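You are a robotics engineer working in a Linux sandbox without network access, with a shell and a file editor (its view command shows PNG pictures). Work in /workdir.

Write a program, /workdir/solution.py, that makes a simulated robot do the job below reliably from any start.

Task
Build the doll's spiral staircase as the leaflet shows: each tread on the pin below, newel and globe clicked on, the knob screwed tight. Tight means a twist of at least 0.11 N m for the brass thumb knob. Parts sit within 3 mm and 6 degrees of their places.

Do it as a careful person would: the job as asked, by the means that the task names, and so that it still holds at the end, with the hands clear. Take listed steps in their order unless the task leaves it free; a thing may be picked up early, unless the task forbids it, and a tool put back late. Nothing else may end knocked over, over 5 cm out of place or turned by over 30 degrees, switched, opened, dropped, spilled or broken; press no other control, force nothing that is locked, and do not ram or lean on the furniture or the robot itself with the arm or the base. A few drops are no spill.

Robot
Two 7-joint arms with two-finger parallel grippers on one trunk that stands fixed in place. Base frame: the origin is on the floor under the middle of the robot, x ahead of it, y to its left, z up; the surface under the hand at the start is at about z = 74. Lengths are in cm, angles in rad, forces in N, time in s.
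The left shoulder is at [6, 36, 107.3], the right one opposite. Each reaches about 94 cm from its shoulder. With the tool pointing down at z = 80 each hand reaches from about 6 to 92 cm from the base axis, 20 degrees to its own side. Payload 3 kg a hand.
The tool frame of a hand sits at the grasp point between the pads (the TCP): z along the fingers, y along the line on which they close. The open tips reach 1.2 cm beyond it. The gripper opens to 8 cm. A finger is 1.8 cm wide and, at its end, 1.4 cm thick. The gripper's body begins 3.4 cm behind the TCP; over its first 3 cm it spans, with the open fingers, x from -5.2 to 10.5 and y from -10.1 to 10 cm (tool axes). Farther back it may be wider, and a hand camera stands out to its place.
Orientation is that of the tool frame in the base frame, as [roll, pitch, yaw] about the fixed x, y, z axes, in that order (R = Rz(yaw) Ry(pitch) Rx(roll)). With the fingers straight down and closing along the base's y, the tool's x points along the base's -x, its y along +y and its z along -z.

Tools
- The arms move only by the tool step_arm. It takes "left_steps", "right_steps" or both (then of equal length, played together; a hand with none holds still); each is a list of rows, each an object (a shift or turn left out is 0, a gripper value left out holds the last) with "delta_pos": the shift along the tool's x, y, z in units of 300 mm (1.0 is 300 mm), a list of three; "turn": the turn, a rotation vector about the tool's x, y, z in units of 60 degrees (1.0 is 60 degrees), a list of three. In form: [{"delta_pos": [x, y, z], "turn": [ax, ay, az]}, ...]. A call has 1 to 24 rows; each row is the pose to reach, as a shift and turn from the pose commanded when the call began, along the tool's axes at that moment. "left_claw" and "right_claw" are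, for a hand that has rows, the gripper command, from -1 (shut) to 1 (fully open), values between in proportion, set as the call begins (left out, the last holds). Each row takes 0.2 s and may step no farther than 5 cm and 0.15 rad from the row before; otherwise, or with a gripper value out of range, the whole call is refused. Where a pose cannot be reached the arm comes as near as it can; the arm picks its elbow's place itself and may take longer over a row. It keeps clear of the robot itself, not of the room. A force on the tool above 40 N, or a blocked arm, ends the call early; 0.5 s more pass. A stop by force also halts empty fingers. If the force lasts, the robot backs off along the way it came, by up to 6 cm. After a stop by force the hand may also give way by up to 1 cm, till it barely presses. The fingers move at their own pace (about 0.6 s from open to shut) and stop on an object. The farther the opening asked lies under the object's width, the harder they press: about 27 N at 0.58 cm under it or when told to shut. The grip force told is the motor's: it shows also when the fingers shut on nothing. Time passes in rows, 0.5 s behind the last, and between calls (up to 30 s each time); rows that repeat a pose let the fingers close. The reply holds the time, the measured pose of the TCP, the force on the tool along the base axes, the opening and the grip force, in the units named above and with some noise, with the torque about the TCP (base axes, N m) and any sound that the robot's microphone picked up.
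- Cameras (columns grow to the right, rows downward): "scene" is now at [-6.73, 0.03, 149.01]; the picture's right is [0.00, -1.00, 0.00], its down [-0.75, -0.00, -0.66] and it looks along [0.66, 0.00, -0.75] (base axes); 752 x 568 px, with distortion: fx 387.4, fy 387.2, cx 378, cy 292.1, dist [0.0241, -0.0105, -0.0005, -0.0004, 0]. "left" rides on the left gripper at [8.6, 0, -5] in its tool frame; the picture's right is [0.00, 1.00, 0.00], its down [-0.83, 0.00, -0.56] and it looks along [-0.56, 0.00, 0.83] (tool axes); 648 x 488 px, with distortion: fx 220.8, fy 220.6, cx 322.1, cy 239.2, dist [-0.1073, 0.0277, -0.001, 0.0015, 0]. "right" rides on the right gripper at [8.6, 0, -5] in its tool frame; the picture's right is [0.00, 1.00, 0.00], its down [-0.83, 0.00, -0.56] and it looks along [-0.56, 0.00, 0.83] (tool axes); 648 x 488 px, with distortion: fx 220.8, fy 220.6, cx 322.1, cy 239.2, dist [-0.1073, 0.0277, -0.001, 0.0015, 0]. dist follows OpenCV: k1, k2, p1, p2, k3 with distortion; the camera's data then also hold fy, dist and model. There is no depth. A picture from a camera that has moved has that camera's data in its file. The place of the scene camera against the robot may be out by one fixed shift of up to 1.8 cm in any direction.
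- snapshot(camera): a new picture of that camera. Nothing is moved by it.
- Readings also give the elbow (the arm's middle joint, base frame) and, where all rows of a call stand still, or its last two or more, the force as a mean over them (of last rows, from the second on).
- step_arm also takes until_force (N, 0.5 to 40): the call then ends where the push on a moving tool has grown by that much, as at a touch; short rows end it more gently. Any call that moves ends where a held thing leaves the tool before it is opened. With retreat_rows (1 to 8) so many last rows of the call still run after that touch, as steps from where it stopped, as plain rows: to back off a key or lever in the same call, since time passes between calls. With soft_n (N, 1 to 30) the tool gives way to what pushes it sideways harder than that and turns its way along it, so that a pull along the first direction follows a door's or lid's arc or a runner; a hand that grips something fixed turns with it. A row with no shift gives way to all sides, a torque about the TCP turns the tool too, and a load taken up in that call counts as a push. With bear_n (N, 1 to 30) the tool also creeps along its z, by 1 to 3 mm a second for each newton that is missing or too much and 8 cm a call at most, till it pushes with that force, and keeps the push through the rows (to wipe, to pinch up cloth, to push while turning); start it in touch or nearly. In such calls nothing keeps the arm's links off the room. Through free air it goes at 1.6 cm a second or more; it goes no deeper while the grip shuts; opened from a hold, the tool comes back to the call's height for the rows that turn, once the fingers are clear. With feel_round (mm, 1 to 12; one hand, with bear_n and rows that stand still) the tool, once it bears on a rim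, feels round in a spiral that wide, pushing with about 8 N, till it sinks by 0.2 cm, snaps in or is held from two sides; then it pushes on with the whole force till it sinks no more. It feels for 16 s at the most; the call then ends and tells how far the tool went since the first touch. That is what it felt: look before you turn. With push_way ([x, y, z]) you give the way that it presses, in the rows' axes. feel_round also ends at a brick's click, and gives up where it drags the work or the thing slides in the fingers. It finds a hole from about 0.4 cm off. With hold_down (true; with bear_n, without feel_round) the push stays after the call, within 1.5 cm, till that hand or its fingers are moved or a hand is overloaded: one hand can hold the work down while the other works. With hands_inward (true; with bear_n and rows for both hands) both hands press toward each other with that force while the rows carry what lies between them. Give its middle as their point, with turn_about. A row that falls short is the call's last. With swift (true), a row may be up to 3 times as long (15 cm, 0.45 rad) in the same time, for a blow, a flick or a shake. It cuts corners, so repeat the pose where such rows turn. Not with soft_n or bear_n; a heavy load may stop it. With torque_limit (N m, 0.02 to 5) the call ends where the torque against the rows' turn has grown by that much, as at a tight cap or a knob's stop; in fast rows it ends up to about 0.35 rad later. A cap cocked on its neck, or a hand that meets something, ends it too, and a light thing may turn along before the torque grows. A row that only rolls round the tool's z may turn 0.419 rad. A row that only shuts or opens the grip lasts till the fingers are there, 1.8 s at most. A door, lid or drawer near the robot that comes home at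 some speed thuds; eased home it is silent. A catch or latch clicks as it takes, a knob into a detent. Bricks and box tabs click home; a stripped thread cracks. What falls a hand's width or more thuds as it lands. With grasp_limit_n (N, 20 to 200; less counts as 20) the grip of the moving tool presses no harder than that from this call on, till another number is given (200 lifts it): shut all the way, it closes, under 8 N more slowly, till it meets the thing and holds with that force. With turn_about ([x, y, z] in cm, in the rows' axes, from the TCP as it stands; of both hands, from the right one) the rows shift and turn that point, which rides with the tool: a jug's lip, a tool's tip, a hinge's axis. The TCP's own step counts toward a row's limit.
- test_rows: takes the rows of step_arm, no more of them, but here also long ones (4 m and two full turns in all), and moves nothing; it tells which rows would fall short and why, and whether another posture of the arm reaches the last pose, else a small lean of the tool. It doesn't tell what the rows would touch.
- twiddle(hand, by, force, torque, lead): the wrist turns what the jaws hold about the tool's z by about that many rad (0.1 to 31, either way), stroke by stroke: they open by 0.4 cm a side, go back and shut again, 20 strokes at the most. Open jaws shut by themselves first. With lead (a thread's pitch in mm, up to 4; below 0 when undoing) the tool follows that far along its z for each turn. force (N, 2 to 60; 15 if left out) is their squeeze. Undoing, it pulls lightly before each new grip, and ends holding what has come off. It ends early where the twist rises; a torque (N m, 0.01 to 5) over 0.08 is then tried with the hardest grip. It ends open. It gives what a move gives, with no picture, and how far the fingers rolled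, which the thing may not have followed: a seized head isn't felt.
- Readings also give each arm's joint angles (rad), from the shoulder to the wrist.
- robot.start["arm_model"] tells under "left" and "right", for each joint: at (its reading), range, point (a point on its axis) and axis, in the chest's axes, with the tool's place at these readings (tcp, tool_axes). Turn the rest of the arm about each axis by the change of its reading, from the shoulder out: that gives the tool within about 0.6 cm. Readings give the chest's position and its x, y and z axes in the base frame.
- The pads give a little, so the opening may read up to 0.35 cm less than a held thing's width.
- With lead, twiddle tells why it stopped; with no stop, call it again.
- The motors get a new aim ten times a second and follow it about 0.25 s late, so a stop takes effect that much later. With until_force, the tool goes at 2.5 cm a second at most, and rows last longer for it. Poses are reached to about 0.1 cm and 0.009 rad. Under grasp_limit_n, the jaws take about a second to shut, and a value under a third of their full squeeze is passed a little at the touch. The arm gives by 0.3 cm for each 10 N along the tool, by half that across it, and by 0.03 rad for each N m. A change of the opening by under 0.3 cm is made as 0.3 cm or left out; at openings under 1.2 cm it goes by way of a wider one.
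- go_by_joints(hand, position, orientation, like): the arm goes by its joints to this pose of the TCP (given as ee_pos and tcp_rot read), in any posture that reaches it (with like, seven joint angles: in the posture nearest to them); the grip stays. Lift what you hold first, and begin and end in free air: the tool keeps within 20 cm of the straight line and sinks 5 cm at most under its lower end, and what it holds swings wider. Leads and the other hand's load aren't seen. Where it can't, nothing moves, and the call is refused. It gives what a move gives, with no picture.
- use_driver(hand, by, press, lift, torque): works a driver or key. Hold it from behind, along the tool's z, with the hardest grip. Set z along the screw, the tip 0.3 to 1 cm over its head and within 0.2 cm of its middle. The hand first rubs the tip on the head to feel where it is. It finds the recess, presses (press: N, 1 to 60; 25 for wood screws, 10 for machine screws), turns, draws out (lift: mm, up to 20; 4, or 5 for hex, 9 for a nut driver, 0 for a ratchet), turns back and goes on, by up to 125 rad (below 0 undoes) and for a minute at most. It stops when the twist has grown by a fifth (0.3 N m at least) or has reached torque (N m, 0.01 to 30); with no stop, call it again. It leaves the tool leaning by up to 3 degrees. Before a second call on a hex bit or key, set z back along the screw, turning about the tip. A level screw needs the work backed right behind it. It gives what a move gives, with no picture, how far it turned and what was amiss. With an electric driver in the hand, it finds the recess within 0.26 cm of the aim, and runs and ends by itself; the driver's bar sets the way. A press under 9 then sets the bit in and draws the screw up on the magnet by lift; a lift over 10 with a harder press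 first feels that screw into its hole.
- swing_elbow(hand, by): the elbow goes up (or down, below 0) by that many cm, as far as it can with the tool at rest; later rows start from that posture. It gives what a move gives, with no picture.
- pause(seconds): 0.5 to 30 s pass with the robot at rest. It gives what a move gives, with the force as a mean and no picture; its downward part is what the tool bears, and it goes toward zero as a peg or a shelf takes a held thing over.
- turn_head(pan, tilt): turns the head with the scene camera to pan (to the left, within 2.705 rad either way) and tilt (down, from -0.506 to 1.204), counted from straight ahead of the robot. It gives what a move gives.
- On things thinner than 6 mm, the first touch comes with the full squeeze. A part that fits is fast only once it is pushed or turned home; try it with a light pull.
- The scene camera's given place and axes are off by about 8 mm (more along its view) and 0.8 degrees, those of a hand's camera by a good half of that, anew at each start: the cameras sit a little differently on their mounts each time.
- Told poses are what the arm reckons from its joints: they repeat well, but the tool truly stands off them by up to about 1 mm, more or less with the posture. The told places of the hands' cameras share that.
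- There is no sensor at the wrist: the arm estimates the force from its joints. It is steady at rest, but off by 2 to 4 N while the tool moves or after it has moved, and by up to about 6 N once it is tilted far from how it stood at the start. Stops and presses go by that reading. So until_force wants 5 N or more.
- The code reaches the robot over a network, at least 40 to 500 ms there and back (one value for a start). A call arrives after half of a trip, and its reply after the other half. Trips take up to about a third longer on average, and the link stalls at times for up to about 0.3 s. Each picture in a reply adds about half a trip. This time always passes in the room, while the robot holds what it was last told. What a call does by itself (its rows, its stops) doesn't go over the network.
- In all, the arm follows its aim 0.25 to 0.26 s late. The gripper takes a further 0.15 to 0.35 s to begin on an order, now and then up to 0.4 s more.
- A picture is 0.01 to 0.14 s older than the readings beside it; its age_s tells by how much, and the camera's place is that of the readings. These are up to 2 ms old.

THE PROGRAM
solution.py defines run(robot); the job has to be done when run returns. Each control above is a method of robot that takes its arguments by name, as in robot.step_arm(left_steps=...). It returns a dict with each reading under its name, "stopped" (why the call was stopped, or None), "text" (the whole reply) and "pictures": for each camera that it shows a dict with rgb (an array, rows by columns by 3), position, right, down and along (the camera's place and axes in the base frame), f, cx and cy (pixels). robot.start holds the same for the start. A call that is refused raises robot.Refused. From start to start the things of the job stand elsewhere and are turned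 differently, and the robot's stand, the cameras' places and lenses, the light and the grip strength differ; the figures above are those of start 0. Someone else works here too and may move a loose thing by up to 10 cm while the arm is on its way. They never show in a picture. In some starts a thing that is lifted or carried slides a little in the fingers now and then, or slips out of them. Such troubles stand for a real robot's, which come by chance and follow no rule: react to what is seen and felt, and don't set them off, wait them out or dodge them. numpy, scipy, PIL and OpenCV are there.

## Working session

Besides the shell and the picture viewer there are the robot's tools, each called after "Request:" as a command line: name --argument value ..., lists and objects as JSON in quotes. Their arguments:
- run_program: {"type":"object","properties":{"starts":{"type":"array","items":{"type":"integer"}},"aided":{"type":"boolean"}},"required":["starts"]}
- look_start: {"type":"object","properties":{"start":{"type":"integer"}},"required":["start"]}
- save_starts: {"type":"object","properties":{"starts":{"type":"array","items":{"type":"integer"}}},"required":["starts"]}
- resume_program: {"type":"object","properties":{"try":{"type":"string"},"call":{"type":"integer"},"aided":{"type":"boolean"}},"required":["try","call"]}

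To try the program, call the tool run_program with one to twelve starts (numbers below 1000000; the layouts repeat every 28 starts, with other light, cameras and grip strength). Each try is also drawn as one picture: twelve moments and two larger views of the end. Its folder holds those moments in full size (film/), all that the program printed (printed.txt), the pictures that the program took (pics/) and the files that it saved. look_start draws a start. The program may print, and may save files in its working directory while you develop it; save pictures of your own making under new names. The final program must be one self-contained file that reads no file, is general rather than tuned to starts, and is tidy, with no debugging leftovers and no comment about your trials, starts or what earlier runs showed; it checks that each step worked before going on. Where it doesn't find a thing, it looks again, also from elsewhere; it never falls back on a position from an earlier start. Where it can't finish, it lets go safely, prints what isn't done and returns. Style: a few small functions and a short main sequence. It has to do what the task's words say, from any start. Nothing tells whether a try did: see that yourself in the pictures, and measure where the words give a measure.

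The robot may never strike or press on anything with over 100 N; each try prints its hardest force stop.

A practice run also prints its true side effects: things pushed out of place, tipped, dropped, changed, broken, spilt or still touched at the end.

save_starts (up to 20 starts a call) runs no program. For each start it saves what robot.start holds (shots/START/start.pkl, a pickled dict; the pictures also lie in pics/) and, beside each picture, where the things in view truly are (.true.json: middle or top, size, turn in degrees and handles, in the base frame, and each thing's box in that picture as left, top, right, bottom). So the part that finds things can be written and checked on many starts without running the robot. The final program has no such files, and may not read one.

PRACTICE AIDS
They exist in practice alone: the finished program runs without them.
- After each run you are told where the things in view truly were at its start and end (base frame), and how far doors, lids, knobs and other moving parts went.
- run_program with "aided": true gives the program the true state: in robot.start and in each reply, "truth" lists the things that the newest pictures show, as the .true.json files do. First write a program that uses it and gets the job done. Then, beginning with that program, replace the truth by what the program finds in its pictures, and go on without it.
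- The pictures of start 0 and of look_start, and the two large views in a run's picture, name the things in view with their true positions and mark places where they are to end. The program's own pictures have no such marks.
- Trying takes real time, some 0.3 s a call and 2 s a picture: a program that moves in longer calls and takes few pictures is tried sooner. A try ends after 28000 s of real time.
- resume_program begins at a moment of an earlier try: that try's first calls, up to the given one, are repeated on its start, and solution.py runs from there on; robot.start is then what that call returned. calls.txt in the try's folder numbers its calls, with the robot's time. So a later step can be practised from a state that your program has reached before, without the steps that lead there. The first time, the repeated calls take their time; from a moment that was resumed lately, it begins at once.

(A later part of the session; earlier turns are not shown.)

Request:
run_program --starts '[96,101,104,114,97,105,90,88]'

```text
start 96: the program ran to its end; ended at 2086 s after 953 calls; force stops 0; side effects: none; picture: runs/033_start96/film.png
truly, at the start (base frame, cm): stair tread middle [56.2, 10.9, 78.7], turned 175.0 degrees; stair tread middle [59.4, -26.7, 78.7], turned -105.0 degrees; stair tread middle [57.2, 23.7, 78.7], turned 139.0 degrees; stair tread middle [62.3, -36.7, 78.7], turned 89.0 degrees; stair tread middle [69.2, 10.9, 78.7], turned -105.0 degrees; stair tread middle [69.2, -26.7, 78.7], turned -105.0 degrees; stair tread middle [67.8, 21.8, 78.7], turned 66.0 degrees; stair tread middle [81.7, -38.7, 78.7], turned -10.0 degrees; stair tread middle [55.9, -1.8, 78.7], turned 22.0 degrees; stair tread middle [76.6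, -29.7, 78.7], turned -95.0 degrees; stair tread middle [86.6, 25.2, 78.7], turned -171.0 degrees; wide landing middle [81.2, -48.6, 78.5], turned 71.0 degrees; wooden collar middle [63.1, 3.6, 75.9], turned -121.0 degrees; tiny bay topiary middle [61.4, -46.8, 77.4], turned -155.0 degrees; brass thumb knob middle [62.8, -12.1, 76.2], turned 1.0 degrees; newel post middle [58.8, -8.6, 78.4], turned -90.0 degrees
truly, at the end (base frame, cm): stair tread middle [73.1, -9.5, 80.1], turned -180.0 degrees; stair tread middle [74.8, -4.7, 94.4], turned 89.0 degrees; stair tread middle [79.8, -8.2, 87.9], turned -29.0 degrees; stair tread middle [76.6, -4.4, 92.7], turned 59.0 degrees; stair tread middle [76.0, -11.5, 83.2], turned -119.0 degrees; stair tread middle [78.3, -5.0, 91.1], turned 30.0 degrees; stair tread middle [79.5, -6.5, 89.5], turned 0.0 degrees; stair tread middle [74.3, -10.9, 81.6], turned -150.0 degrees; stair tread middle [77.8, -11.2, 84.7], turned -89.0 degrees; stair tread middle [79.2, -10.0, 86.3], turned -60.0 degrees; stair tread middle [73.4, -5.8, 96.0], turned 118.0 degrees; wide landing middle [72.0, -8.5, 97.6], turned 148.0 degrees; wooden collar middle [76.2, -8.0, 96.6], turned -74.0 degrees; tiny bay topiary middle [82.5, -0.2, 78.8], turned 96.0 degrees; brass thumb knob middle [76.2, -8.0, 99.0], turned -53.0 degrees; newel post middle [67.7, -5.4, 79.8], turned -83.0 degrees
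 w [2.72, -2.34, 23.01, 0.3, 0.0, -139.6] g 1.62
[150] c899 look_at_guide rod at [76.27 -7.89 98.67] [ 0.  -0.   0.1] d [-0.04  0.02 -0.01] [ 0. -0.  0.] q 0.73
   STOP 903 step_arm stopped in row 2 (right 
[151] c904 hold collar d [0.   0.01 0.  ] [ 0.  0. -0.] q 0.31 w [0.72, 0.02, 19.28, -0.1, -0.1, -139.8] g 1.62
[152] c909 refit collar at [76.22 -7.88 95.75] [  -0.    -0.  -139.9] d [-0.04  0.01  0.03] [-0. -0. -0.] q 0.45
[153] c909 refit collar at [76.22 -7.88 95.75] [  -0.    -0.  -139.9] d [-0.04  0.01  0.03] [-0. -0. -0.] q 0.45
STATE call 910 time 1857.9
PLAN c910 knob z22.0 right waist 0 score 1.87 from [ 62.8 -12.   75. ] lean 0 (1s)
[154] c914 refit knob at [ 62.86 -12.03  75.05] [ 0.  -0.  -1.7] d [-0.01  0.01  0.02] [-0. -0.  0.] q 0.40
[155] c914 refit knob at [ 62.86 -12.03  75.05] [ 0.  -0.  -1.7] d [-0.01  0.01  0.02] [-0. -0.  0.] q 0.41
[156] c916 refit knob at [ 62.84 -12.04  75.09] [-0.   0.  -0.1] d [-0.03 -0.01  0.04] [-0.  0.  0.] q 0.35
[157] c916 refit knob at [ 62.84 -12.04  75.09] [-0.   0.  -0.1] d [-0.03 -0.01  0.04] [-0.  0.  0.] q 0.32
[158] c924 hold knob d [-0.   -0.   -0.02] [0. 0. 0.] q 0.71 w [-1.15, -2.3, 23.06, 0.0, 0.0, 139.9] g 2.37
[159] c924 look_at_guide rod at [76.37 -8.05 98.68] [-0.  0. -0.] d [ 0.13 -0.13  0.01] [-0.  0.  0.] q 0.43
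   STOP 927 step_arm stopped in row 7 (right 
[160] c928 hold knob d [ 0.   -0.01 -0.  ] [0. 0. 0.] q 0.67 w [0.95, -0.16, 22.38, 0.0, 0.0, 139.9] g 2.37
   STOP 929 step_arm stopped in row 2 (right hand): it sank and bears again, or is held from two sides; the commanded pose is now the measured one
   FELT 929 ['the right tool went since the first touch: [-0.19, 0.19, -0.33]'] [76.2  -7.89 99.85] 2.37
[161] c930 hold knob d [-0.   -0.   -0.02] [-0.  0.  0.] q 0.68 w [0.76, 0.02, 22.06, -0.2, -0.5, 140.0] g 2.37
   STOP 932 step_arm stopped in row 7 (right 
STATE call 938 time 1910.8
   FELT 943 ['fingers rolled: 13.003', 'strokes: 6'] [76.21 -7.87 99.55] 3.83
   FELT 945 ['fingers rolled: 13.003', 'strokes: 6'] [76.2  -7.89 99.39] 3.81
   STOP 947 twiddle the twist at the wrist rose to the torque asked for
   FELT 947 ['fingers rolled: 10.524', 'strokes: 6'] [76.18 -7.9  99.26] 3.83
The staircase stands and its knob is tight.
SUMMARY t 2086.4 calls 952 | c98 the topiary is not where it should be | c224 the fingers met something on the way to the globe | c557 the tread has slipped out of the fingers | c611 refused go_by_joints | c750 the tread sits too far askew in the fingers

start 101: the program ran to its end; ended at 1771 s after 811 calls; force stops 0; side effects: none; picture: runs/033_start101/film.png
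truly, at the start (base frame, cm): stair tread middle [59.4, 10.9, 78.7], turned -105.0 degrees; stair tread middle [56.5, -24.8, 78.7], turned 175.0 degrees; stair tread middle [54.6, 23.9, 78.7], turned -94.0 degrees; stair tread middle [54.8, -40.3, 78.7], turned 64.0 degrees; stair tread middle [67.4, 7.8, 78.7], turned 92.0 degrees; stair tread middle [69.4, -23.4, 78.7], turned -92.0 degrees; stair tread middle [65.5, 23.8, 78.7], turned 98.0 degrees; stair tread middle [66.2, -45.0, 78.7], turned 3.0 degrees; stair tread middle [78.5, 12.6, 78.7], turned 10.0 degrees; stair tread middle [78.8, -25.7, 78.7], turned 65.0 degrees; stair tread middle [79.7, 22.9, 78.7], turned 109.0 degrees; wide landing middle [88.6, -41.0, 78.3], turned -171.0 degrees; wooden collar middle [52.3, -6.9, 74.8], turned -92.0 degrees; tiny bay topiary middle [54.6, -2.9, 77.4], turned -76.0 degrees; brass thumb knob middle [84.5, 4.8, 76.2], turned 105.0 degrees; newel post middle [58.8, -8.6, 78.4], turned -90.0 degrees
truly, at the end (base frame, cm): stair tread middle [77.8, -11.2, 84.7], turned -89.0 degrees; stair tread middle [74.3, -10.9, 81.6], turned -150.0 degrees; stair tread middle [79.2, -10.0, 86.3], turned -59.0 degrees; stair tread middle [76.0, -11.5, 83.2], turned -120.0 degrees; stair tread middle [79.5, -6.5, 89.5], turned 0.0 degrees; stair tread middle [73.3, -6.0, 96.0], turned 120.0 degrees; stair tread middle [78.3, -5.1, 91.1], turned 30.0 degrees; stair tread middle [79.8, -8.3, 87.9], turned -29.0 degrees; stair tread middle [76.6, -4.5, 92.7], turned 60.0 degrees; stair tread middle [73.1, -9.5, 80.1], turned 180.0 degrees; stair tread middle [74.7, -4.8, 94.4], turned 90.0 degrees; wide landing middle [72.1, -8.7, 97.6], turned 151.0 degrees; wooden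 collar middle [76.2, -8.0, 96.6], turned 68.0 degrees; tiny bay topiary middle [82.4, -0.2, 78.8], turned -46.0 degrees; brass thumb knob middle [84.5, 4.8, 76.2], turned 105.0 degrees; newel post middle [67.7, -5.4, 79.8], turned -85.0 degrees
OVER knob left waist 45 score 0.30 from [84.5  4.8 75. ] lean 0 (10s)
   SWING 621 off [ 0.01  0.   -0.01 -0.01  0.01  0.01 -0.  ] q2 0.60 dt 2.2
   SWING 622 off [ 0.01 -0.   -0.01 -0.    0.03  0.   -0.02] q2 0.99 dt 2.0
[124] c624 refit knob at [84.52  4.85 77.01] [152.6  88.4  46.7] d [ 0. -0. -0.] [0.  0.4 0.5] q 0.80
[125] c624 refit knob at [84.52  4.85 77.01] [152.6  88.4  46.7] d [ 0. -0. -0.] [0.  0.4 0.5] q 0.77
   TROUBLE c624 the fingers cannot get at the knob
the fingers cannot get at the knob; looking again
STOCK c658 lacks [] kno[84.6, 4.8, 76.3]
   TROUBLE c658 the fingers cannot get at the knob
the fingers cannot get at the knob; looking again
   SWING 692 off [-0.    0.    0.01 -0.   -0.    0.    0.  ] q2 0.64 dt 1.7
STOCK c693 lacks [] kno[84.6, 4.8, 76.3]
   TROUBLE c693 the fingers cannot get at the knob
the fingers cannot get at the knob; looking again
STOCK c727 lacks [] kno[84.5, 4.8, 76.3]
PLAN c727 knob z22.0 STOPOVER knob left waist 45 score 0.32 from [84.5  4.8 75. ] lean 0 (10s)
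[126] c732 refit knob at [84.49  4.86 76.98] [154.5  84.   51.9] d [ 0. -0.  0.] [ 0.1  0.1 -0.9] q 0.76
[127] c732 refit knob at [84.49  4.86 76.98] [154.5  84.   51.9] d [ 0. -0.  0.] [ 0.1  0.1 -0.9] q 0.77
   TROUBLE c732 the fingers cannot get at the knob
the fingers cannot get at the knob; looking again
STOCK c766 lacks [] kno[84.6, 4.8, 76.3]
   TROUBLE c766 the fingers cannot get at the knob
the fingers cannot get at the knob; looking again
STOCK c800 lacks [] kno[84.5, 4.9, 76.3]
PLAN c800 knob z22.0 STOPOVER knob left waist 45 score 0.37 from [84.5  4.9 75. ] lean 0 (10s)
[128] c805 refit knob at [84.49  4.87 76.94] [124.1 124.6  46.9] d [-0.  0.  0.] [-0.1 -0.3 -0.4] q 0.76
[129] c805 refit knob at [84.49  4.87 76.94] [124.1 124.6  46.9] d [-0.  0.  0.] [-0.1 -0.3 -0.4] q 0.76
   TROUBLE c805 the fingers cannot get at the knob
the fingers cannot get at the knob; looking again
   TROUBLE c805 the knob could not be put in its place
Not done: the knob could not be put in its place. The knob is not tight; not in place: {'knob': 1}
SUMMARY t 1771.1 calls 809 | c367 refused go_by_joints | c368 refused go_by_joints | c583 the fingers cannot get at the knob | c624 the fingers cannot get at the knob | c658 the fingers cannot get at the knob | c693 the fingers cannot get at the knob | c732 the fingers cannot get at the knob | c766 the fingers cannot get at the knob | c805 the fingers cannot get at the knob | c805 the knob could not be put in its place

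start 104: the program ran to its end; ended at 1520 s after 655 calls; force stops 0; side effects: none; picture: runs/033_start104/film.png
truly, at the start (base frame, cm): stair tread middle [55.1, -0.3, 78.7], turned 176.0 degrees; stair tread middle [55.8, -33.9, 78.7], turned 59.0 degrees; stair tread middle [55.0, 13.5, 78.7], turned -97.0 degrees; stair tread middle [55.6, -47.0, 78.7], turned 93.0 degrees; stair tread middle [67.3, 8.2, 78.7], turned 86.0 degrees; stair tread middle [69.2, -31.7, 78.7], turned -105.0 degrees; stair tread middle [70.6, 17.8, 78.7], turned -4.0 degrees; stair tread middle [62.6, -46.2, 78.7], turned -95.0 degrees; stair tread middle [79.0, 5.9, 78.7], turned -105.0 degrees; stair tread middle [79.8, -30.2, 78.7], turned 135.0 degrees; stair tread middle [85.0, 18.2, 78.7], turned -68.0 degrees; wide landing middle [79.4, -46.9, 78.7], turned -117.0 degrees; wooden collar middle [63.7, -22.0, 75.9], turned -115.0 degrees; tiny bay topiary middle [62.9, -0.2, 77.4], turned 25.0 degrees; brass thumb knob middle [58.3, -6.0, 76.2], turned -79.0 degrees; newel post middle [58.8, -13.6, 78.4], turned -90.0 degrees
truly, at the end (base frame, cm): stair tread middle [73.2, -14.6, 80.1], turned -180.0 degrees; stair tread middle [74.3, -16.0, 81.6], turned -150.0 degrees; stair tread middle [76.1, -16.6, 83.2], turned -120.0 degrees; stair tread middle [79.3, -15.0, 86.3], turned -58.0 degrees; stair tread middle [79.5, -11.5, 89.5], turned 0.0 degrees; stair tread middle [73.4, -10.9, 96.0], turned 118.0 degrees; stair tread middle [74.9, -9.8, 94.3], turned 89.0 degrees; stair tread middle [77.9, -16.2, 84.7], turned -89.0 degrees; stair tread middle [79.9, -13.3, 87.9], turned -29.0 degrees; stair tread middle [76.6, -9.5, 92.7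], turned 60.0 degrees; stair tread middle [78.4, -10.1, 91.1], turned 30.0 degrees; wide landing middle [72.1, -13.6, 97.6], turned 148.0 degrees; tiny bay topiary middle [82.5, -5.3, 78.8], turned 126.0 degrees; brass thumb knob middle [76.3, -13.1, 99.0], turned -65.0 degrees; newel post middle [67.8, -10.5, 79.8], turned -96.0 degrees; lamp globe middle [67.8, -10.5, 83.5], turned 27.0 degrees
01  0.01] [-0.  0.  0.] q 0.32 w [0.72, 0.0, 19.17, -0.4, -0.2, 149.6] g 1.63
[123] c602 refit collar at [ 76.3  -13.04  95.65] [  0.   -0.  149.9] d [ 0.07 -0.07 -0.  ] [ 0. -0. -0.] q 0.44
[124] c602 refit collar at [ 76.3  -13.04  95.65] [  0.   -0.  149.9] d [ 0.07 -0.07 -0.  ] [ 0. -0. -0.] q 0.45
STATE call 603 time 1254.1
PLAN c603 knob z22.0 right waist 0 score 2.15 from [58.3 -6.  75.1] lean 0 (0s)
[125] c611 refit knob at [58.31 -5.99 75.1 ] [-0. -0.  2.] d [-0.   -0.01  0.02] [-0. -0.  0.] q 0.45
[126] c611 refit knob at [58.31 -5.99 75.1 ] [-0. -0.  2.] d [-0.   -0.01  0.02] [-0. -0.  0.] q 0.47
[127] c613 refit knob at [58.31 -5.99 75.1 ] [-0.  -0.  -3.2] d [-0.01 -0.01  0.01] [-0. -0. -0.] q 0.43
[128] c613 refit knob at [58.31 -5.99 75.1 ] [-0.  -0.  -3.2] d [-0.01 -0.01  0.01] [-0. -0. -0.] q 0.42
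[129] c620 hold knob d [-0.    0.02 -0.01] [ 0.  0. -0.] q 0.75 w [2.31, -2.56, 23.07, -0.1, 0.1, -150.3] g 2.38
[130] c620 look_at_guide rod at [ 76.22 -13.02  98.68] [-0.  -0.   0.1] d [-0.11 -0.05 -0.02] [-0. -0. -0.] q 0.53
[131] c624 hold knob d [0.   0.01 0.02] [ 0. -0. -0.] q 0.67 w [0.67, -0.03, 22.04, -0.0, 0.0, -149.9] g 2.38
   FELT 625 ['the right tool went since the first touch: [0.17, 0.0, -0.15]'] [ 76.4  -12.98  99.78] 2.38
[132] c626 hold knob d [ 0.   -0.02 -0.08] [-0. -0. -0.] q 0.61 w [0.87, -0.02, 21.98, -0.0, -0.4, -151.5] g 2.38
[133] c628 hold knob d [-0.    0.01 -0.01] [-0. -0. -0.] q 0.69 w [0.74, -0.03, 22.55, -0.3, -0.1, -151.5] g 2.38
   STOP 630 step_arm stopped in row 8 (right 
[134] c631 hold knob d [0. 0. 0.] [ 0. -0. -0.] q 0.63 w [0.85, -0.02, 22.01, 0.1, -0.2, -149.9] g 2.38
   STOP 632 step_arm stopped in row 2 (right hand): it sank and bears again, or is held from two sides; the commanded pose is now the measured one
   FELT 632 ['the right tool went since the first touch: [-0.01, -0.01, 0.0]'] [ 76.37 -13.    99.8 ] 2.38
[135] c633 hold knob d [ 0.   -0.   -0.01] [-0. -0.  0.] q 0.65 w [0.85, -0.02, 22.01, 0.4, -0.8, -150.4] g 2.38
   STOP 635 step_arm stopped in row 6 (right 
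STATE call 641 time 1346.6
   FELT 645 ['fingers rolled: 13.003', 'strokes: 6'] [ 76.32 -13.03  99.66] 3.77
   FELT 647 ['fingers rolled: 13.003', 'strokes: 6'] [ 76.27 -13.02  99.39] 3.77
   STOP 649 twiddle the twist at the wrist rose to the torque asked for
   FELT 649 ['fingers rolled: 10.35', 'strokes: 6'] [ 76.29 -13.04  99.33] 3.81
The staircase stands and its knob is tight.
SUMMARY t 1519.6 calls 654 | c381 refused go_by_joints

start 114: the program ran to its end; ended at 1034 s after 470 calls; force stops 0; side effects: none; picture: runs/033_start114/film.png
truly, at the start (base frame, cm): stair tread middle [49.7, 21.6, 78.7], turned -177.0 degrees; stair tread middle [49.1, -8.6, 78.7], turned -108.0 degrees; stair tread middle [52.8, 41.0, 78.7], turned -78.0 degrees; stair tread middle [45.9, -31.9, 78.7], turned -178.0 degrees; stair tread middle [60.1, 21.3, 78.7], turned 91.0 degrees; stair tread middle [59.0, -15.4, 78.7], turned 105.0 degrees; stair tread middle [60.9, 39.0, 78.7], turned -88.0 degrees; stair tread middle [56.9, -29.4, 78.7], turned -36.0 degrees; stair tread middle [70.3, 21.1, 78.7], turned 11.0 degrees; stair tread middle [46.6, -19.7, 78.7], turned -159.0 degrees; stair tread middle [73.0, 37.2, 78.7], turned 44.0 degrees; wide landing middle [74.2, -28.6, 78.7], turned 84.0 degrees; wooden collar middle [50.5, 10.0, 75.9], turned 141.0 degrees; tiny bay topiary middle [66.4, -29.1, 77.4], turned -39.0 degrees; brass thumb knob middle [60.2, 30.1, 76.2], turned 35.0 degrees; newel post middle [48.8, 1.4, 78.4], turned -90.0 degrees
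truly, at the end (base frame, cm): stair tread middle [65.6, -25.1, 78.7], turned 1.0 degrees; stair tread middle [49.1, -8.6, 78.7], turned -108.0 degrees; stair tread middle [52.8, 41.0, 78.7], turned -78.0 degrees; stair tread middle [45.9, -31.9, 78.7], turned -178.0 degrees; stair tread middle [60.1, 21.3, 78.7], turned 91.0 degrees; stair tread middle [59.0, -15.4, 78.7], turned 105.0 degrees; stair tread middle [61.0, 39.0, 78.7], turned -88.0 degrees; stair tread middle [56.9, -29.4, 78.7], turned -36.0 degrees; stair tread middle [70.3, 21.1, 78.7], turned 11.0 degrees; stair tread middle [46.6, -19.7, 78.7], turned -159.0 degrees; stair tread middle [73.0, 37.2, 78.7], turned 44.0 degrees; wide landing middle [74.2, -28.6, 78.7], turned 84.0 degrees; wooden collar middle [50.5, 10.0, 75.9], turned 141.0 degrees; tiny bay topiary middle [72.4, 9.8, 78.8], turned 41.0 degrees; brass thumb knob middle [60.2, 30.1, 76.2], turned 35.0 degrees; newel post middle [57.7, 4.6, 79.8], turned -88.0 degrees
e[72.8, 37.1, 78.8] tre[60.9, 39.1, 78.7] tre[52.7, 41.0, 78.7] lan[74.3, -28.7, 78.7]
   TROUBLE c356 the fingers cannot get at the globe
the fingers cannot get at the globe; looking again
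STOCK c402 lacks [] col[50.5, 10.0, 76.0] kno[60.2, 30.1, 76.2] glo[43.0, 11.1, 74.9]L76 tre[65.5, -25.1, 78.7] tre[60.2, 21.2, 78.7] tre[70.3, 21.0, 78.7] tre[56.9, -29.4, 78.7] tre[49.2, -8.6, 78.7] tre[46.0, -31.9, 78.7] tre[59.0, -15.5, 78.7] tre[46.7, -19.7, 78.7] tre[72.8, 37.1, 78.8] tre[60.9, 39.1, 78.7] tre[52.7, 41.0, 78.7] lan[74.2, -28.7, 78.7]
PLAN c402 globe z6.3 left ball 0 score 0.08 from [43.8 10.8 74.7] lean 76 (6s)
   SWING 408 off [-0.09  0.    0.09 -0.   -0.01  0.    0.01] q2 0.09 dt 2.4
   SWING 409 off [-0.09  0.    0.09 -0.   -0.02 -0.    0.01] q2 0.09 dt 2.4
   SWING 410 off [-0.08  0.01  0.08 -0.   -0.01  0.    0.01] q2 0.09 dt 2.4
   SWING 411 off [-0.06  0.    0.05 -0.   -0.01  0.    0.01] q2 0.09 dt 2.4
[23] c417 refit globe at [43.76 10.69 74.83] [-39.4 -72.6  42.5] d [ 0.  0. -0.] [-0.2  0.3  0.1] q 0.71
[24] c417 refit globe at [43.76 10.69 74.83] [-39.4 -72.6  42.5] d [ 0.  0. -0.] [-0.2  0.3  0.1] q 0.78
[25] c419 refit globe at [43.75 10.67 74.81] [-41.3 -70.3  19.7] d [0.   0.01 0.01] [ 2.9 -2.2 -0.1] q 0.69
   STOP 420 step_arm stopped in row 10 (left 
   TROUBLE c420 the fingers met something on the way to the globe
the fingers met something on the way to the globe; looking again
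STOCK c467 lacks [] col[50.5, 10.0, 76.0] kno[60.2, 30.1, 76.2] glo[43.0, 11.1, 74.9]L75 tre[65.6, -25.1, 78.7] tre[60.2, 21.2, 78.7] tre[56.9, -29.4, 78.7] tre[49.2, -8.6, 78.7] tre[70.3, 21.0, 78.7] tre[46.0, -31.9, 78.7] tre[59.0, -15.5, 78.7] tre[46.7, -19.7, 78.8] tre[72.8, 37.1, 78.8] tre[60.9, 39.1, 78.7] tre[52.8, 41.0, 78.7] lan[74.3, -28.7, 78.7]
   TROUBLE c467 the fingers cannot get at the globe
the fingers cannot get at the globe; looking again
   TROUBLE c467 the globe could not be put in its place
Not done: the globe could not be put in its place. The knob is not tight; not in place: {'landing': 1, 'tread': 11, 'knob': 1, 'globe': 1, 'collar': 1}
SUMMARY t 1034.1 calls 470 | c167 the fingers met something on the way to the globe | c216 the fingers cannot get at the globe | c262 the fingers cannot get at the globe | c310 the fingers cannot get at the globe | c356 the fingers cannot get at the globe | c420 the fingers met something on the way to the globe | c467 the fingers cannot get at the globe | c467 the globe could not be put in its place

start 97: the program ran to its end; ended at 1431 s after 654 calls; force stops 0; side effects: none; picture: runs/033_start97/film.png
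truly, at the start (base frame, cm): stair tread middle [57.2, 15.3, 78.7], turned -63.0 degrees; stair tread middle [59.9, -17.8, 78.7], turned -13.0 degrees; stair tread middle [56.0, 33.0, 78.7], turned -120.0 degrees; stair tread middle [56.5, -40.1, 78.7], turned -65.0 degrees; stair tread middle [69.2, 15.9, 78.7], turned -105.0 degrees; stair tread middle [69.2, -21.7, 78.7], turned -105.0 degrees; stair tread middle [69.2, 27.6, 78.7], turned -105.0 degrees; stair tread middle [67.6, -40.1, 78.7], turned -11.0 degrees; stair tread middle [80.6, 16.7, 78.7], turned 160.0 degrees; stair tread middle [78.6, -24.3, 78.7], turned 168.0 degrees; stair tread middle [88.8, 29.4, 78.2], turned -153.0 degrees; wide landing middle [79.6, -34.6, 78.7], turned 130.0 degrees; wooden collar middle [63.3, 35.4, 75.9], turned 17.0 degrees; tiny bay topiary middle [52.7, -28.1, 76.5], turned 46.0 degrees; brass thumb knob middle [60.7, 6.8, 76.2], turned 153.0 degrees; newel post middle [58.8, -3.6, 78.4], turned -90.0 degrees
truly, at the end (base frame, cm): stair tread middle [77.8, -6.2, 84.7], turned -89.0 degrees; stair tread middle [73.1, -4.5, 80.1], turned -179.0 degrees; stair tread middle [79.8, -3.3, 87.9], turned -29.0 degrees; stair tread middle [74.3, -5.9, 81.6], turned -150.0 degrees; stair tread middle [79.2, -5.0, 86.3], turned -59.0 degrees; stair tread middle [78.3, 0.0, 91.1], turned 30.0 degrees; stair tread middle [76.6, 0.6, 92.7], turned 59.0 degrees; stair tread middle [76.0, -6.5, 83.2], turned -119.0 degrees; stair tread middle [79.5, -1.4, 89.5], turned 0.0 degrees; stair tread middle [74.9, 0.3, 94.4], turned 88.0 degrees; stair tread middle [73.4, -0.8, 96.0], turned 118.0 degrees; wide landing middle [72.0, -3.4, 97.6], turned 147.0 degrees; wooden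 collar middle [76.2, -3.0, 96.6], turned -146.0 degrees; tiny bay topiary middle [82.4, 4.7, 78.8], turned 64.0 degrees; brass thumb knob middle [76.2, -3.0, 99.0], turned -160.0 degrees; newel post middle [67.7, -0.4, 79.8], turned -79.0 degrees
.74 dt 2.3
[116] c595 hold collar d [ 0.    0.07 -0.02] [-0.  0. -0.] q 0.56 w [2.27, 2.51, 23.07, 0.4, -0.0, -30.0] g 1.62
[117] c595 look_at_guide rod at [76.07 -3.06 98.65] [ 0.   0.  -0.1] d [-0.05 -0.15 -0.  ] [0. 0. 0.] q 0.61
[118] c600 hold collar d [ 0.  0. -0.] [0. 0. 0.] q 0.30 w [0.75, -0.19, 19.17, -0.2, -0.1, -30.0] g 1.62
[119] c605 refit collar at [76.07 -3.06 95.63] [  0.   -0.  -30.1] d [0.   0.   0.02] [ 0. -0. -0.] q 0.37
[120] c605 refit collar at [76.07 -3.06 95.63] [  0.   -0.  -30.1] d [0.   0.   0.02] [ 0. -0. -0.] q 0.42
STATE call 606 time 1193.8
PLAN c606 knob z22.0 right waist 0 score 1.59 from [60.7  6.8 75. ] lean 0 (0s)
   SWING 607 off [ 0.01 -0.   -0.01  0.    0.01 -0.   -0.  ] q2 0.55 dt 2.5
   SWING 608 off [-0.01 -0.    0.01 -0.   -0.    0.    0.01] q2 0.39 dt 2.2
   SWING 609 off [ 0.06 -0.   -0.07  0.    0.02 -0.   -0.01] q2 0.23 dt 2.8
[121] c617 refit knob at [60.66  6.86 75.03] [-0.  -0.   1.2] d [-0.   -0.01  0.02] [-0. -0. -0.] q 0.47
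[122] c617 refit knob at [60.66  6.86 75.03] [-0.  -0.   1.2] d [-0.   -0.01  0.02] [-0. -0. -0.] q 0.46
[123] c619 refit knob at [60.66  6.85 75.06] [-0.   0.  -0.4] d [-0.01 -0.01  0.03] [-0.  0. -0.] q 0.44
[124] c619 refit knob at [60.66  6.85 75.06] [-0.   0.  -0.4] d [-0.01 -0.01  0.03] [-0.  0. -0.] q 0.41
[125] c627 hold knob d [-0.   -0.02 -0.  ] [ 0. -0.  0.] q 0.80 w [1.63, -2.96, 23.05, 0.1, -0.1, -120.2] g 2.44
[126] c627 look_at_guide rod at [76.2  -2.93 98.65] [-0. -0.  0.] d [-0.06 -0.01 -0.  ] [-0. -0. -0.] q 0.55
   STOP 630 step_arm stopped in row 6 (right 
[127] c631 hold knob d [ 0.   -0.    0.01] [ 0. -0. -0.] q 0.72 w [0.75, -0.03, 22.03, 0.1, 0.1, -119.8] g 2.44
   STOP 632 step_arm stopped in row 2 (right hand): it sank and bears again, or is held from two sides; the commanded pose is now the measured one
   FELT 632 ['the right tool went since the first touch: [0.01, 0.01, -0.01]'] [76.21 -2.96 99.83] 2.44
[128] c633 hold knob d [0.   0.01 0.  ] [-0. -0.  0.] q 0.71 w [0.75, -0.02, 22.01, 0.0, 0.1, -119.9] g 2.44
   STOP 635 step_arm stopped in row 7 (right 
STATE call 641 time 1263.8
   FELT 645 ['fingers rolled: 13.003', 'strokes: 6'] [76.21 -2.92 99.55] 3.81
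   FELT 647 ['fingers rolled: 13.003', 'strokes: 6'] [76.24 -2.95 99.32] 3.81
   STOP 649 twiddle the twist at the wrist rose to the torque asked for
   FELT 649 ['fingers rolled: 10.524', 'strokes: 6'] [76.21 -2.95 99.17] 3.8
The staircase stands and its knob is tight.
SUMMARY t 1430.5 calls 654 |

start 105: the program ran to its end; ended at 1552 s after 748 calls; force stops 0; side effects: none; picture: runs/033_start105/film.png
truly, at the start (base frame, cm): stair tread middle [54.8, 6.8, 78.7], turned -115.0 degrees; stair tread middle [56.3, -37.6, 78.7], turned -169.0 degrees; stair tread middle [57.3, 25.8, 78.7], turned -151.0 degrees; stair tread middle [54.5, -49.7, 77.9], turned 139.0 degrees; stair tread middle [67.8, 7.6, 78.7], turned -9.0 degrees; stair tread middle [67.5, -29.3, 78.7], turned 151.0 degrees; stair tread middle [66.6, 25.6, 78.7], turned 77.0 degrees; stair tread middle [67.2, -48.5, 78.4], turned -174.0 degrees; stair tread middle [79.0, 10.9, 78.7], turned -105.0 degrees; stair tread middle [79.0, -26.7, 78.7], turned -105.0 degrees; stair tread middle [78.0, 22.6, 78.7], turned 122.0 degrees; wide landing middle [79.1, -43.5, 78.7], turned -151.0 degrees; wooden collar middle [56.7, -0.3, 75.9], turned -169.0 degrees; tiny bay topiary middle [62.2, -19.2, 77.4], turned 0.0 degrees; brass thumb knob middle [52.6, -5.2, 75.5], turned 127.0 degrees; newel post middle [58.8, -8.6, 78.4], turned -90.0 degrees
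truly, at the end (base frame, cm): stair tread middle [76.0, -11.5, 83.1], turned -120.0 degrees; stair tread middle [73.1, -9.5, 80.1], turned -180.0 degrees; stair tread middle [76.6, -4.4, 92.8], turned 60.0 degrees; stair tread middle [77.8, -11.2, 84.7], turned -89.0 degrees; stair tread middle [69.1, 13.6, 75.6], turned 2.0 degrees; stair tread middle [74.3, -10.9, 81.6], turned -150.0 degrees; stair tread middle [78.3, -5.0, 91.2], turned 30.0 degrees; stair tread middle [79.2, -10.0, 86.3], turned -59.0 degrees; stair tread middle [79.8, -8.3, 87.9], turned -30.0 degrees; stair tread middle [77.7, -22.7, 75.6], turned -61.0 degrees; stair tread middle [79.5, -6.5, 89.5], turned 0.0 degrees; wide landing middle [79.1, -43.5, 78.7], turned -151.0 degrees; wooden collar middle [56.7, -0.3, 75.9], turned -169.0 degrees; tiny bay topiary middle [82.5, -0.3, 78.8], turned -40.0 degrees; brass thumb knob middle [52.6, -5.2, 75.5], turned 127.0 degrees; newel post middle [67.7, -5.4, 79.8], turned -78.0 degrees
  SWING 504 off [-0.03  0.04 -0.06  0.02  0.02 -0.07  0.67] q2 0.50 dt 1.4
   STOP 504 go_by_joints stopped (right hand): the held thing left the tool; the commanded pose is now the measured one
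   SOUND 504 ['heard: thud']
   TROUBLE c504 the tread has slipped out of the fingers
the tread has slipped out of the fingers; looking again
STOCK c544 lacks [] kno[52.7, -5.2, 75.6]L33 col[56.7, -0.3, 76.0] lan[79.2, -43.4, 78.8] tre[77.6, -22.7, 75.8]L97 tre[69.1, 13.5, 75.7]L98
   TROUBLE c544 the fingers cannot get at the tread
the fingers cannot get at the tread; looking again
STOCK c584 lacks [] kno[52.7, -5.2, 75.6]L34 col[56.8, -0.3, 76.0] lan[79.2, -43.4, 78.8] tre[77.6, -22.7, 75.8]L97 tre[69.1, 13.5, 75.7]L97
   TROUBLE c584 the fingers cannot get at the tread
the fingers cannot get at the tread; looking again
STOCK c624 lacks [] kno[52.7, -5.2, 75.5]L34 col[56.8, -0.3, 76.0] lan[79.2, -43.5, 78.7] tre[77.6, -22.7, 75.8]L97 tre[69.1, 13.5, 75.8]L97
   TROUBLE c624 the fingers cannot get at the tread
the fingers cannot get at the tread; looking again
STOCK c664 lacks [] kno[52.7, -5.2, 75.5]L34 col[56.8, -0.3, 76.0] lan[79.2, -43.4, 78.8] tre[77.6, -22.7, 75.8]L97 tre[69.0, 13.5, 75.8]L97
   TROUBLE c664 the fingers cannot get at the tread
the fingers cannot get at the tread; looking again
   SWING 703 off [-0.01  0.    0.01 -0.   -0.01  0.    0.01] q2 0.64 dt 2.0
STOCK c705 lacks [] kno[52.7, -5.2, 75.6]L34 col[56.8, -0.3, 76.0] lan[79.2, -43.4, 78.7] tre[77.6, -22.7, 75.8]L97 tre[69.1, 13.6, 75.8]L97
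   TROUBLE c705 the fingers cannot get at the tread
the fingers cannot get at the tread; looking again
STOCK c745 lacks [] kno[52.7, -5.2, 75.5]L34 col[56.8, -0.3, 76.0] lan[79.2, -43.5, 78.8] tre[77.6, -22.7, 75.8]L97 tre[69.1, 13.5, 75.7]L97
   TROUBLE c745 the fingers cannot get at the tread
the fingers cannot get at the tread; looking again
   TROUBLE c745 the tread could not be put in its place
Not done: the tread could not be put in its place. The knob is not tight; not in place: {'landing': 1, 'tread': 2, 'knob': 1, 'collar': 1}
SUMMARY t 1551.6 calls 748 | c356 the tread has slipped out of the fingers | c504 the tread has slipped out of the fingers | c544 the fingers cannot get at the tread | c584 the fingers cannot get at the tread | c624 the fingers cannot get at the tread | c664 the fingers cannot get at the tread | c705 the fingers cannot get at the tread | c745 the fingers cannot get at the tread | c745 the tread could not be put in its place

start 90: the program ran to its end; ended at 2180 s after 976 calls; force stops 0; side effects: none; picture: runs/033_start90/film.png
truly, at the start (base frame, cm): stair tread middle [49.0, 5.4, 78.7], turned -176.0 degrees; stair tread middle [45.4, -29.7, 78.7], turned -153.0 degrees; stair tread middle [48.5, 29.0, 77.9], turned -23.0 degrees; stair tread middle [46.8, -49.0, 78.7], turned -93.0 degrees; stair tread middle [59.2, 5.9, 78.7], turned -105.0 degrees; stair tread middle [58.3, -30.0, 78.7], turned -174.0 degrees; stair tread middle [59.3, 28.0, 78.4], turned -120.0 degrees; stair tread middle [59.2, -43.4, 78.7], turned -105.0 degrees; stair tread middle [69.0, 5.9, 78.7], turned -105.0 degrees; stair tread middle [69.0, -31.7, 78.7], turned -105.0 degrees; stair tread middle [71.2, 17.3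, 78.7], turned -101.0 degrees; wide landing middle [74.4, -50.9, 78.7], turned 8.0 degrees; wooden collar middle [45.6, -16.1, 75.9], turned -86.0 degrees; tiny bay topiary middle [66.3, -42.2, 77.4], turned 179.0 degrees; brass thumb knob middle [42.8, -22.6, 75.3], turned 161.0 degrees; newel post middle [48.8, -13.6, 78.4], turned -90.0 degrees
truly, at the end (base frame, cm): stair tread middle [66.0, -16.5, 83.1], turned -120.0 degrees; stair tread middle [68.3, -10.0, 91.2], turned 30.0 degrees; stair tread middle [69.8, -13.3, 87.9], turned -29.0 degrees; stair tread middle [63.1, -14.5, 80.1], turned -180.0 degrees; stair tread middle [67.8, -16.2, 84.7], turned -89.0 degrees; stair tread middle [69.5, -11.5, 89.5], turned 0.0 degrees; stair tread middle [66.5, -9.4, 92.8], turned 60.0 degrees; stair tread middle [69.2, -15.0, 86.3], turned -59.0 degrees; stair tread middle [64.3, -15.9, 81.6], turned -150.0 degrees; stair tread middle [64.7, -9.7, 94.4], turned 90.0 degrees; stair tread middle [77.2, 20.2, 75.3], turned -59.0 degrees; wide landing middle [74.4, -50.9, 78.7], turned 8.0 degrees; wooden collar middle [45.6, -16.1, 75.9], turned -86.0 degrees; tiny bay topiary middle [72.3, -5.1, 78.8], turned 49.0 degrees; brass thumb knob middle [42.8, -22.6, 75.3], turned 161.0 degrees; newel post middle [57.7, -10.4, 79.8], turned -18.0 degrees
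6, 0.0, 90.2] g 0.37
[113] c717 refit tread at [ 66.13 -12.97  90.88] [-2.4 -0.  89.9] d [ 0.01 -0.09  0.09] [-2.4 -0.  -0.1] q 0.44
STATE call 718 time 1601.9
   TROUBLE c718 the fingers cannot get at the tread
the fingers cannot get at the tread; looking again
   SWING 721 off [ 0.   -0.   -0.   -0.   -0.    0.    0.01] q2 0.22 dt 2.7
   SWING 722 off [ 0.01  0.   -0.01 -0.    0.01  0.   -0.01] q2 0.35 dt 2.6
STOCK c761 lacks [] kno[42.8, -22.5, 75.4] col[45.6, -16.1, 76.0] lan[74.6, -51.2, 78.6] tre[77.1, 20.2, 75.3]L104
   TROUBLE c761 the fingers cannot get at the tread
the fingers cannot get at the tread; looking again
STOCK c803 lacks [] kno[42.8, -22.5, 75.4] col[45.6, -16.1, 76.0] lan[74.6, -51.1, 78.6] tre[77.1, 20.2, 75.3]L104
   TROUBLE c803 the fingers cannot get at the tread
the fingers cannot get at the tread; looking again
STOCK c845 lacks [] kno[42.8, -22.6, 75.4] col[45.6, -16.1, 76.0] lan[74.6, -51.1, 78.6] tre[77.1, 20.2, 75.3]L104
   TROUBLE c845 the fingers cannot get at the tread
the fingers cannot get at the tread; looking again
STOCK c887 lacks [] kno[42.8, -22.5, 75.4] col[45.6, -16.1, 76.0] lan[74.6, -51.1, 78.6] tre[77.1, 20.2, 75.4]L104
   TROUBLE c887 the fingers cannot get at the tread
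the fingers cannot get at the tread; looking again
STOCK c929 lacks [] kno[42.8, -22.6, 75.4] col[45.6, -16.1, 76.0] lan[74.6, -51.2, 78.6] tre[77.1, 20.2, 75.3]L104
   TROUBLE c929 the fingers cannot get at the tread
the fingers cannot get at the tread; looking again
   SWING 971 off [-0.01  0.    0.01 -0.   -0.01  0.    0.01] q2 0.33 dt 2.2
STOCK c973 lacks [] kno[42.8, -22.6, 75.4] col[45.6, -16.1, 76.0] lan[74.6, -51.1, 78.6] tre[77.1, 20.2, 75.3]L104
   TROUBLE c973 the fingers cannot get at the tread
the fingers cannot get at the tread; looking again
   TROUBLE c973 the tread could not be put in its place
Not done: the tread could not be put in its place. The knob is not tight; not in place: {'landing': 1, 'tread': 1, 'knob': 1, 'collar': 1}
SUMMARY t 2179.6 calls 976 | c143 the fingers cannot get at the globe | c259 the globe does not sit right yet | c456 the tread has slipped out of the fingers | c718 the fingers cannot get at the tread | c761 the fingers cannot get at the tread | c803 the fingers cannot get at the tread | c845 the fingers cannot get at the tread | c887 the fingers cannot get at the tread | c929 the fingers cannot get at the tread | c973 the fingers cannot get at the tread | c973 the tread could not be put in its place

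start 88: the program ran to its end; ended at 1404 s after 595 calls; force stops 0; side effects: none; picture: runs/033_start88/film.png
truly, at the start (base frame, cm): stair tread middle [46.5, 4.9, 78.0], turned 70.0 degrees; stair tread middle [56.5, -28.7, 78.7], turned 88.0 degrees; stair tread middle [51.3, 27.0, 78.7], turned -151.0 degrees; stair tread middle [50.4, -44.6, 78.7], turned -35.0 degrees; stair tread middle [60.5, 10.9, 78.7], turned -26.0 degrees; stair tread middle [64.2, -26.7, 78.7], turned -105.0 degrees; stair tread middle [64.0, 23.2, 78.7], turned 60.0 degrees; stair tread middle [63.5, -40.5, 78.7], turned -59.0 degrees; stair tread middle [63.4, 33.0, 78.2], turned -6.0 degrees; stair tread middle [76.8, -24.0, 78.7], turned -101.0 degrees; stair tread middle [74.6, 21.6, 78.7], turned -51.0 degrees; wide landing middle [78.9, -37.7, 78.7], turned -143.0 degrees; wooden collar middle [58.1, -13.5, 75.9], turned -11.0 degrees; tiny bay topiary middle [55.7, 1.1, 77.4], turned -107.0 degrees; brass thumb knob middle [47.6, -23.9, 75.3], turned -93.0 degrees; newel post middle [53.8, -8.6, 78.4], turned -90.0 degrees
truly, at the end (base frame, cm): stair tread middle [68.1, -9.5, 80.1], turned 180.0 degrees; stair tread middle [74.8, -8.3, 87.9], turned -30.0 degrees; stair tread middle [74.5, -6.5, 89.5], turned 0.0 degrees; stair tread middle [71.0, -11.5, 83.2], turned -120.0 degrees; stair tread middle [69.3, -10.9, 81.6], turned -150.0 degrees; stair tread middle [73.3, -5.1, 91.1], turned 30.0 degrees; stair tread middle [71.6, -4.4, 92.7], turned 59.0 degrees; stair tread middle [74.2, -10.0, 86.3], turned -59.0 degrees; stair tread middle [72.8, -11.2, 84.7], turned -89.0 degrees; stair tread middle [68.4, -5.8, 96.0], turned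 117.0 degrees; stair tread middle [69.9, -4.7, 94.3], turned 88.0 degrees; wide landing middle [67.0, -8.5, 97.6], turned 147.0 degrees; wooden collar middle [71.2, -8.0, 96.6], turned -49.0 degrees; tiny bay topiary middle [77.5, -0.3, 78.8], turned -3.0 degrees; brass thumb knob middle [71.2, -8.0, 99.0], turned -61.0 degrees; newel post middle [62.7, -5.4, 79.8], turned -129.0 degrees
72
[108] c533 refit collar at [ 58.09 -13.46  75.05] [-0.   0.  93.8] d [-0.01 -0.    0.01] [-0.  0. -0.] q 0.72
[109] c533 refit collar at [ 58.09 -13.46  75.05] [-0.   0.  93.8] d [-0.01 -0.    0.01] [-0.  0. -0.] q 0.70
[110] c540 hold collar d [-0.   -0.01 -0.  ] [0. 0. 0.] q 0.64 w [-0.75, -2.68, 23.03, 0.1, 0.1, 150.2] g 1.65
[111] c540 look_at_guide rod at [71.21 -7.94 98.64] [-0.   0.  -0.1] d [ 0.02  0.03 -0.02] [-0.  0.  0.] q 0.75
[112] c545 hold collar d [ 0.   -0.01  0.01] [0. 0. 0.] q 0.33 w [0.85, -0.0, 19.18, -0.1, -0.1, 150.2] g 1.65
[113] c550 refit collar at [71.26 -8.03 95.61] [  0.    0.  149.9] d [ 0.06 -0.08 -0.  ] [ 0.  0. -0.] q 0.38
[114] c550 refit collar at [71.26 -8.03 95.61] [  0.    0.  149.9] d [ 0.06 -0.08 -0.  ] [ 0.  0. -0.] q 0.39
STATE call 551 time 1161.8
PLAN c551 knob z22.0 right waist 0 score 2.11 from [ 47.6 -23.9  74.1] lean 0 (0s)
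[115] c557 refit knob at [ 47.61 -23.83  74.14] [0.  0.  1.7] d [-0.   -0.01  0.02] [0. 0. 0.] q 0.65
[116] c557 refit knob at [ 47.61 -23.83  74.14] [0.  0.  1.7] d [-0.   -0.01  0.02] [0. 0. 0.] q 0.60
[117] c559 refit knob at [ 47.6  -23.85  74.15] [ 0.  -0.  -1.4] d [-0.01 -0.    0.01] [ 0. -0.  0.] q 0.59
[118] c559 refit knob at [ 47.6  -23.85  74.15] [ 0.  -0.  -1.4] d [-0.01 -0.    0.01] [ 0. -0.  0.] q 0.53
[119] c567 hold knob d [-0.   -0.07 -0.01] [ 0.  0. -0.] q 0.76 w [2.33, -2.63, 23.15, 0.0, 0.0, -150.2] g 2.42
[120] c567 look_at_guide rod at [71.16 -7.94 98.65] [-0.  -0.   0.1] d [-0.09  0.   -0.01] [-0. -0. -0.] q 0.53
   STOP 570 step_arm stopped in row 7 (right 
[121] c571 hold knob d [ 0.   -0.01  0.  ] [ 0. -0. -0.] q 0.68 w [0.77, -0.03, 22.06, 0.1, 0.1, -149.7] g 2.42
   STOP 572 step_arm stopped in row 2 (right hand): it sank and bears again, or is held from two sides; the commanded pose is now the measured one
   FELT 572 ['the right tool went since the first touch: [-0.01, -0.02, 0.0]'] [ 71.24  -7.98 100.38] 2.42
[122] c573 hold knob d [0. 0. 0.] [ 0. -0. -0.] q 0.67 w [0.78, -0.04, 22.06, 0.4, -0.6, -149.7] g 2.42
   STOP 575 step_arm stopped in row 6 (right 
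STATE call 581 time 1227.0
   FELT 586 ['fingers rolled: 13.003', 'strokes: 6'] [71.26 -7.94 99.63] 3.78
   FELT 588 ['fingers rolled: 13.003', 'strokes: 6'] [71.22 -7.98 99.44] 3.78
   STOP 590 twiddle the twist at the wrist rose to the torque asked for
   FELT 590 ['fingers rolled: 10.332', 'strokes: 6'] [71.21 -8.   99.2 ] 3.81
The staircase stands and its knob is tight.
SUMMARY t 1404.1 calls 595 |
```

```bash
cd /workdir; for r in runs/03[123]_* runs/028_*; do grep -n -B3 "TROUBLE.*slipped" $r/printed.txt | grep -v "^--" | cut -c1-170 | sed "s|^|$(basename $r) |" | grep "STOP\|TROUBLE\|SOUND"; done; grep -h "^STOCK" runs/03[123]_*/printed.txt | grep -o "\(tre\|lan\)\[[^]]*\]L[0-9]\{2,3\}" | awk -F'L' '$2>25' | sort | uniq -c | head -40
```

```text
031_start40 241-   STOP 673 step_arm stopped in row 10 (left hand): the held thing left the tool; the commanded pose is now the measured one
031_start40 242:   TROUBLE c673 the tread has slipped out of the fingers
031_start42 7-   STOP 57 step_arm stopped in row 5 (left hand): the held thing left the tool; the commanded pose is now the measured one
031_start42 8:   TROUBLE c57 the topiary has slipped out of the fingers
031_start48 193-   STOP 481 go_by_joints stopped (right hand): the held thing left the tool; the commanded pose is now the measured one
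031_start48 194-   SOUND 481 ['heard: thud']
031_start48 195:   TROUBLE c481 the topiary has slipped out of the fingers
032_start81 180-   STOP 532 go_by_joints stopped (right hand): the held thing left the tool; the commanded pose is now the measured one
032_start81 181-   SOUND 532 ['heard: thud']
032_start81 182:   TROUBLE c532 the landing has slipped out of the fingers
032_start87 201-   STOP 599 step_arm stopped in row 16 (right hand): the held thing left the tool; the commanded pose is now the measured one
032_start87 202:   TROUBLE c599 the collar has slipped out of the fingers
032_start87 210-   STOP 646 step_arm stopped in row 17 (left hand): the held thing left the tool; the commanded pose is now the measured one
032_start87 211-   SOUND 646 ['heard: thud']
032_start87 212:   TROUBLE c646 the collar has slipped out of the fingers
033_start105 116-   STOP 356 step_arm stopped in row 12 (left hand): the held thing left the tool; the commanded pose is now the measured one
033_start105 117-   SOUND 356 ['heard: thud']
033_start105 118:   TROUBLE c356 the tread has slipped out of the fingers
033_start105 163-   STOP 504 go_by_joints stopped (right hand): the held thing left the tool; the commanded pose is now the measured one
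033_start105 164-   SOUND 504 ['heard: thud']
033_start105 165:   TROUBLE c504 the tread has slipped out of the fingers
033_start90 130-   STOP 456 step_arm stopped in row 5 (left hand): the held thing left the tool; the commanded pose is now the measured one
033_start90 131:   TROUBLE c456 the tread has slipped out of the fingers
033_start96 170-   STOP 557 step_arm stopped in row 10 (left hand): the held thing left the tool; the commanded pose is now the measured one
033_start96 171:   TROUBLE c557 the tread has slipped out of the fingers
      1 tre[69.0, 13.5, 75.8]L97
      2 tre[69.1, 13.5, 75.7]L97
      1 tre[69.1, 13.5, 75.7]L98
      2 tre[69.1, 13.5, 75.8]L97
      1 tre[69.1, 13.6, 75.8]L97
      1 tre[77.1, 20.2, 75.3]L103
      5 tre[77.1, 20.2, 75.3]L104
      1 tre[77.1, 20.2, 75.4]L104
      6 tre[77.6, -22.7, 75.8]L97
```

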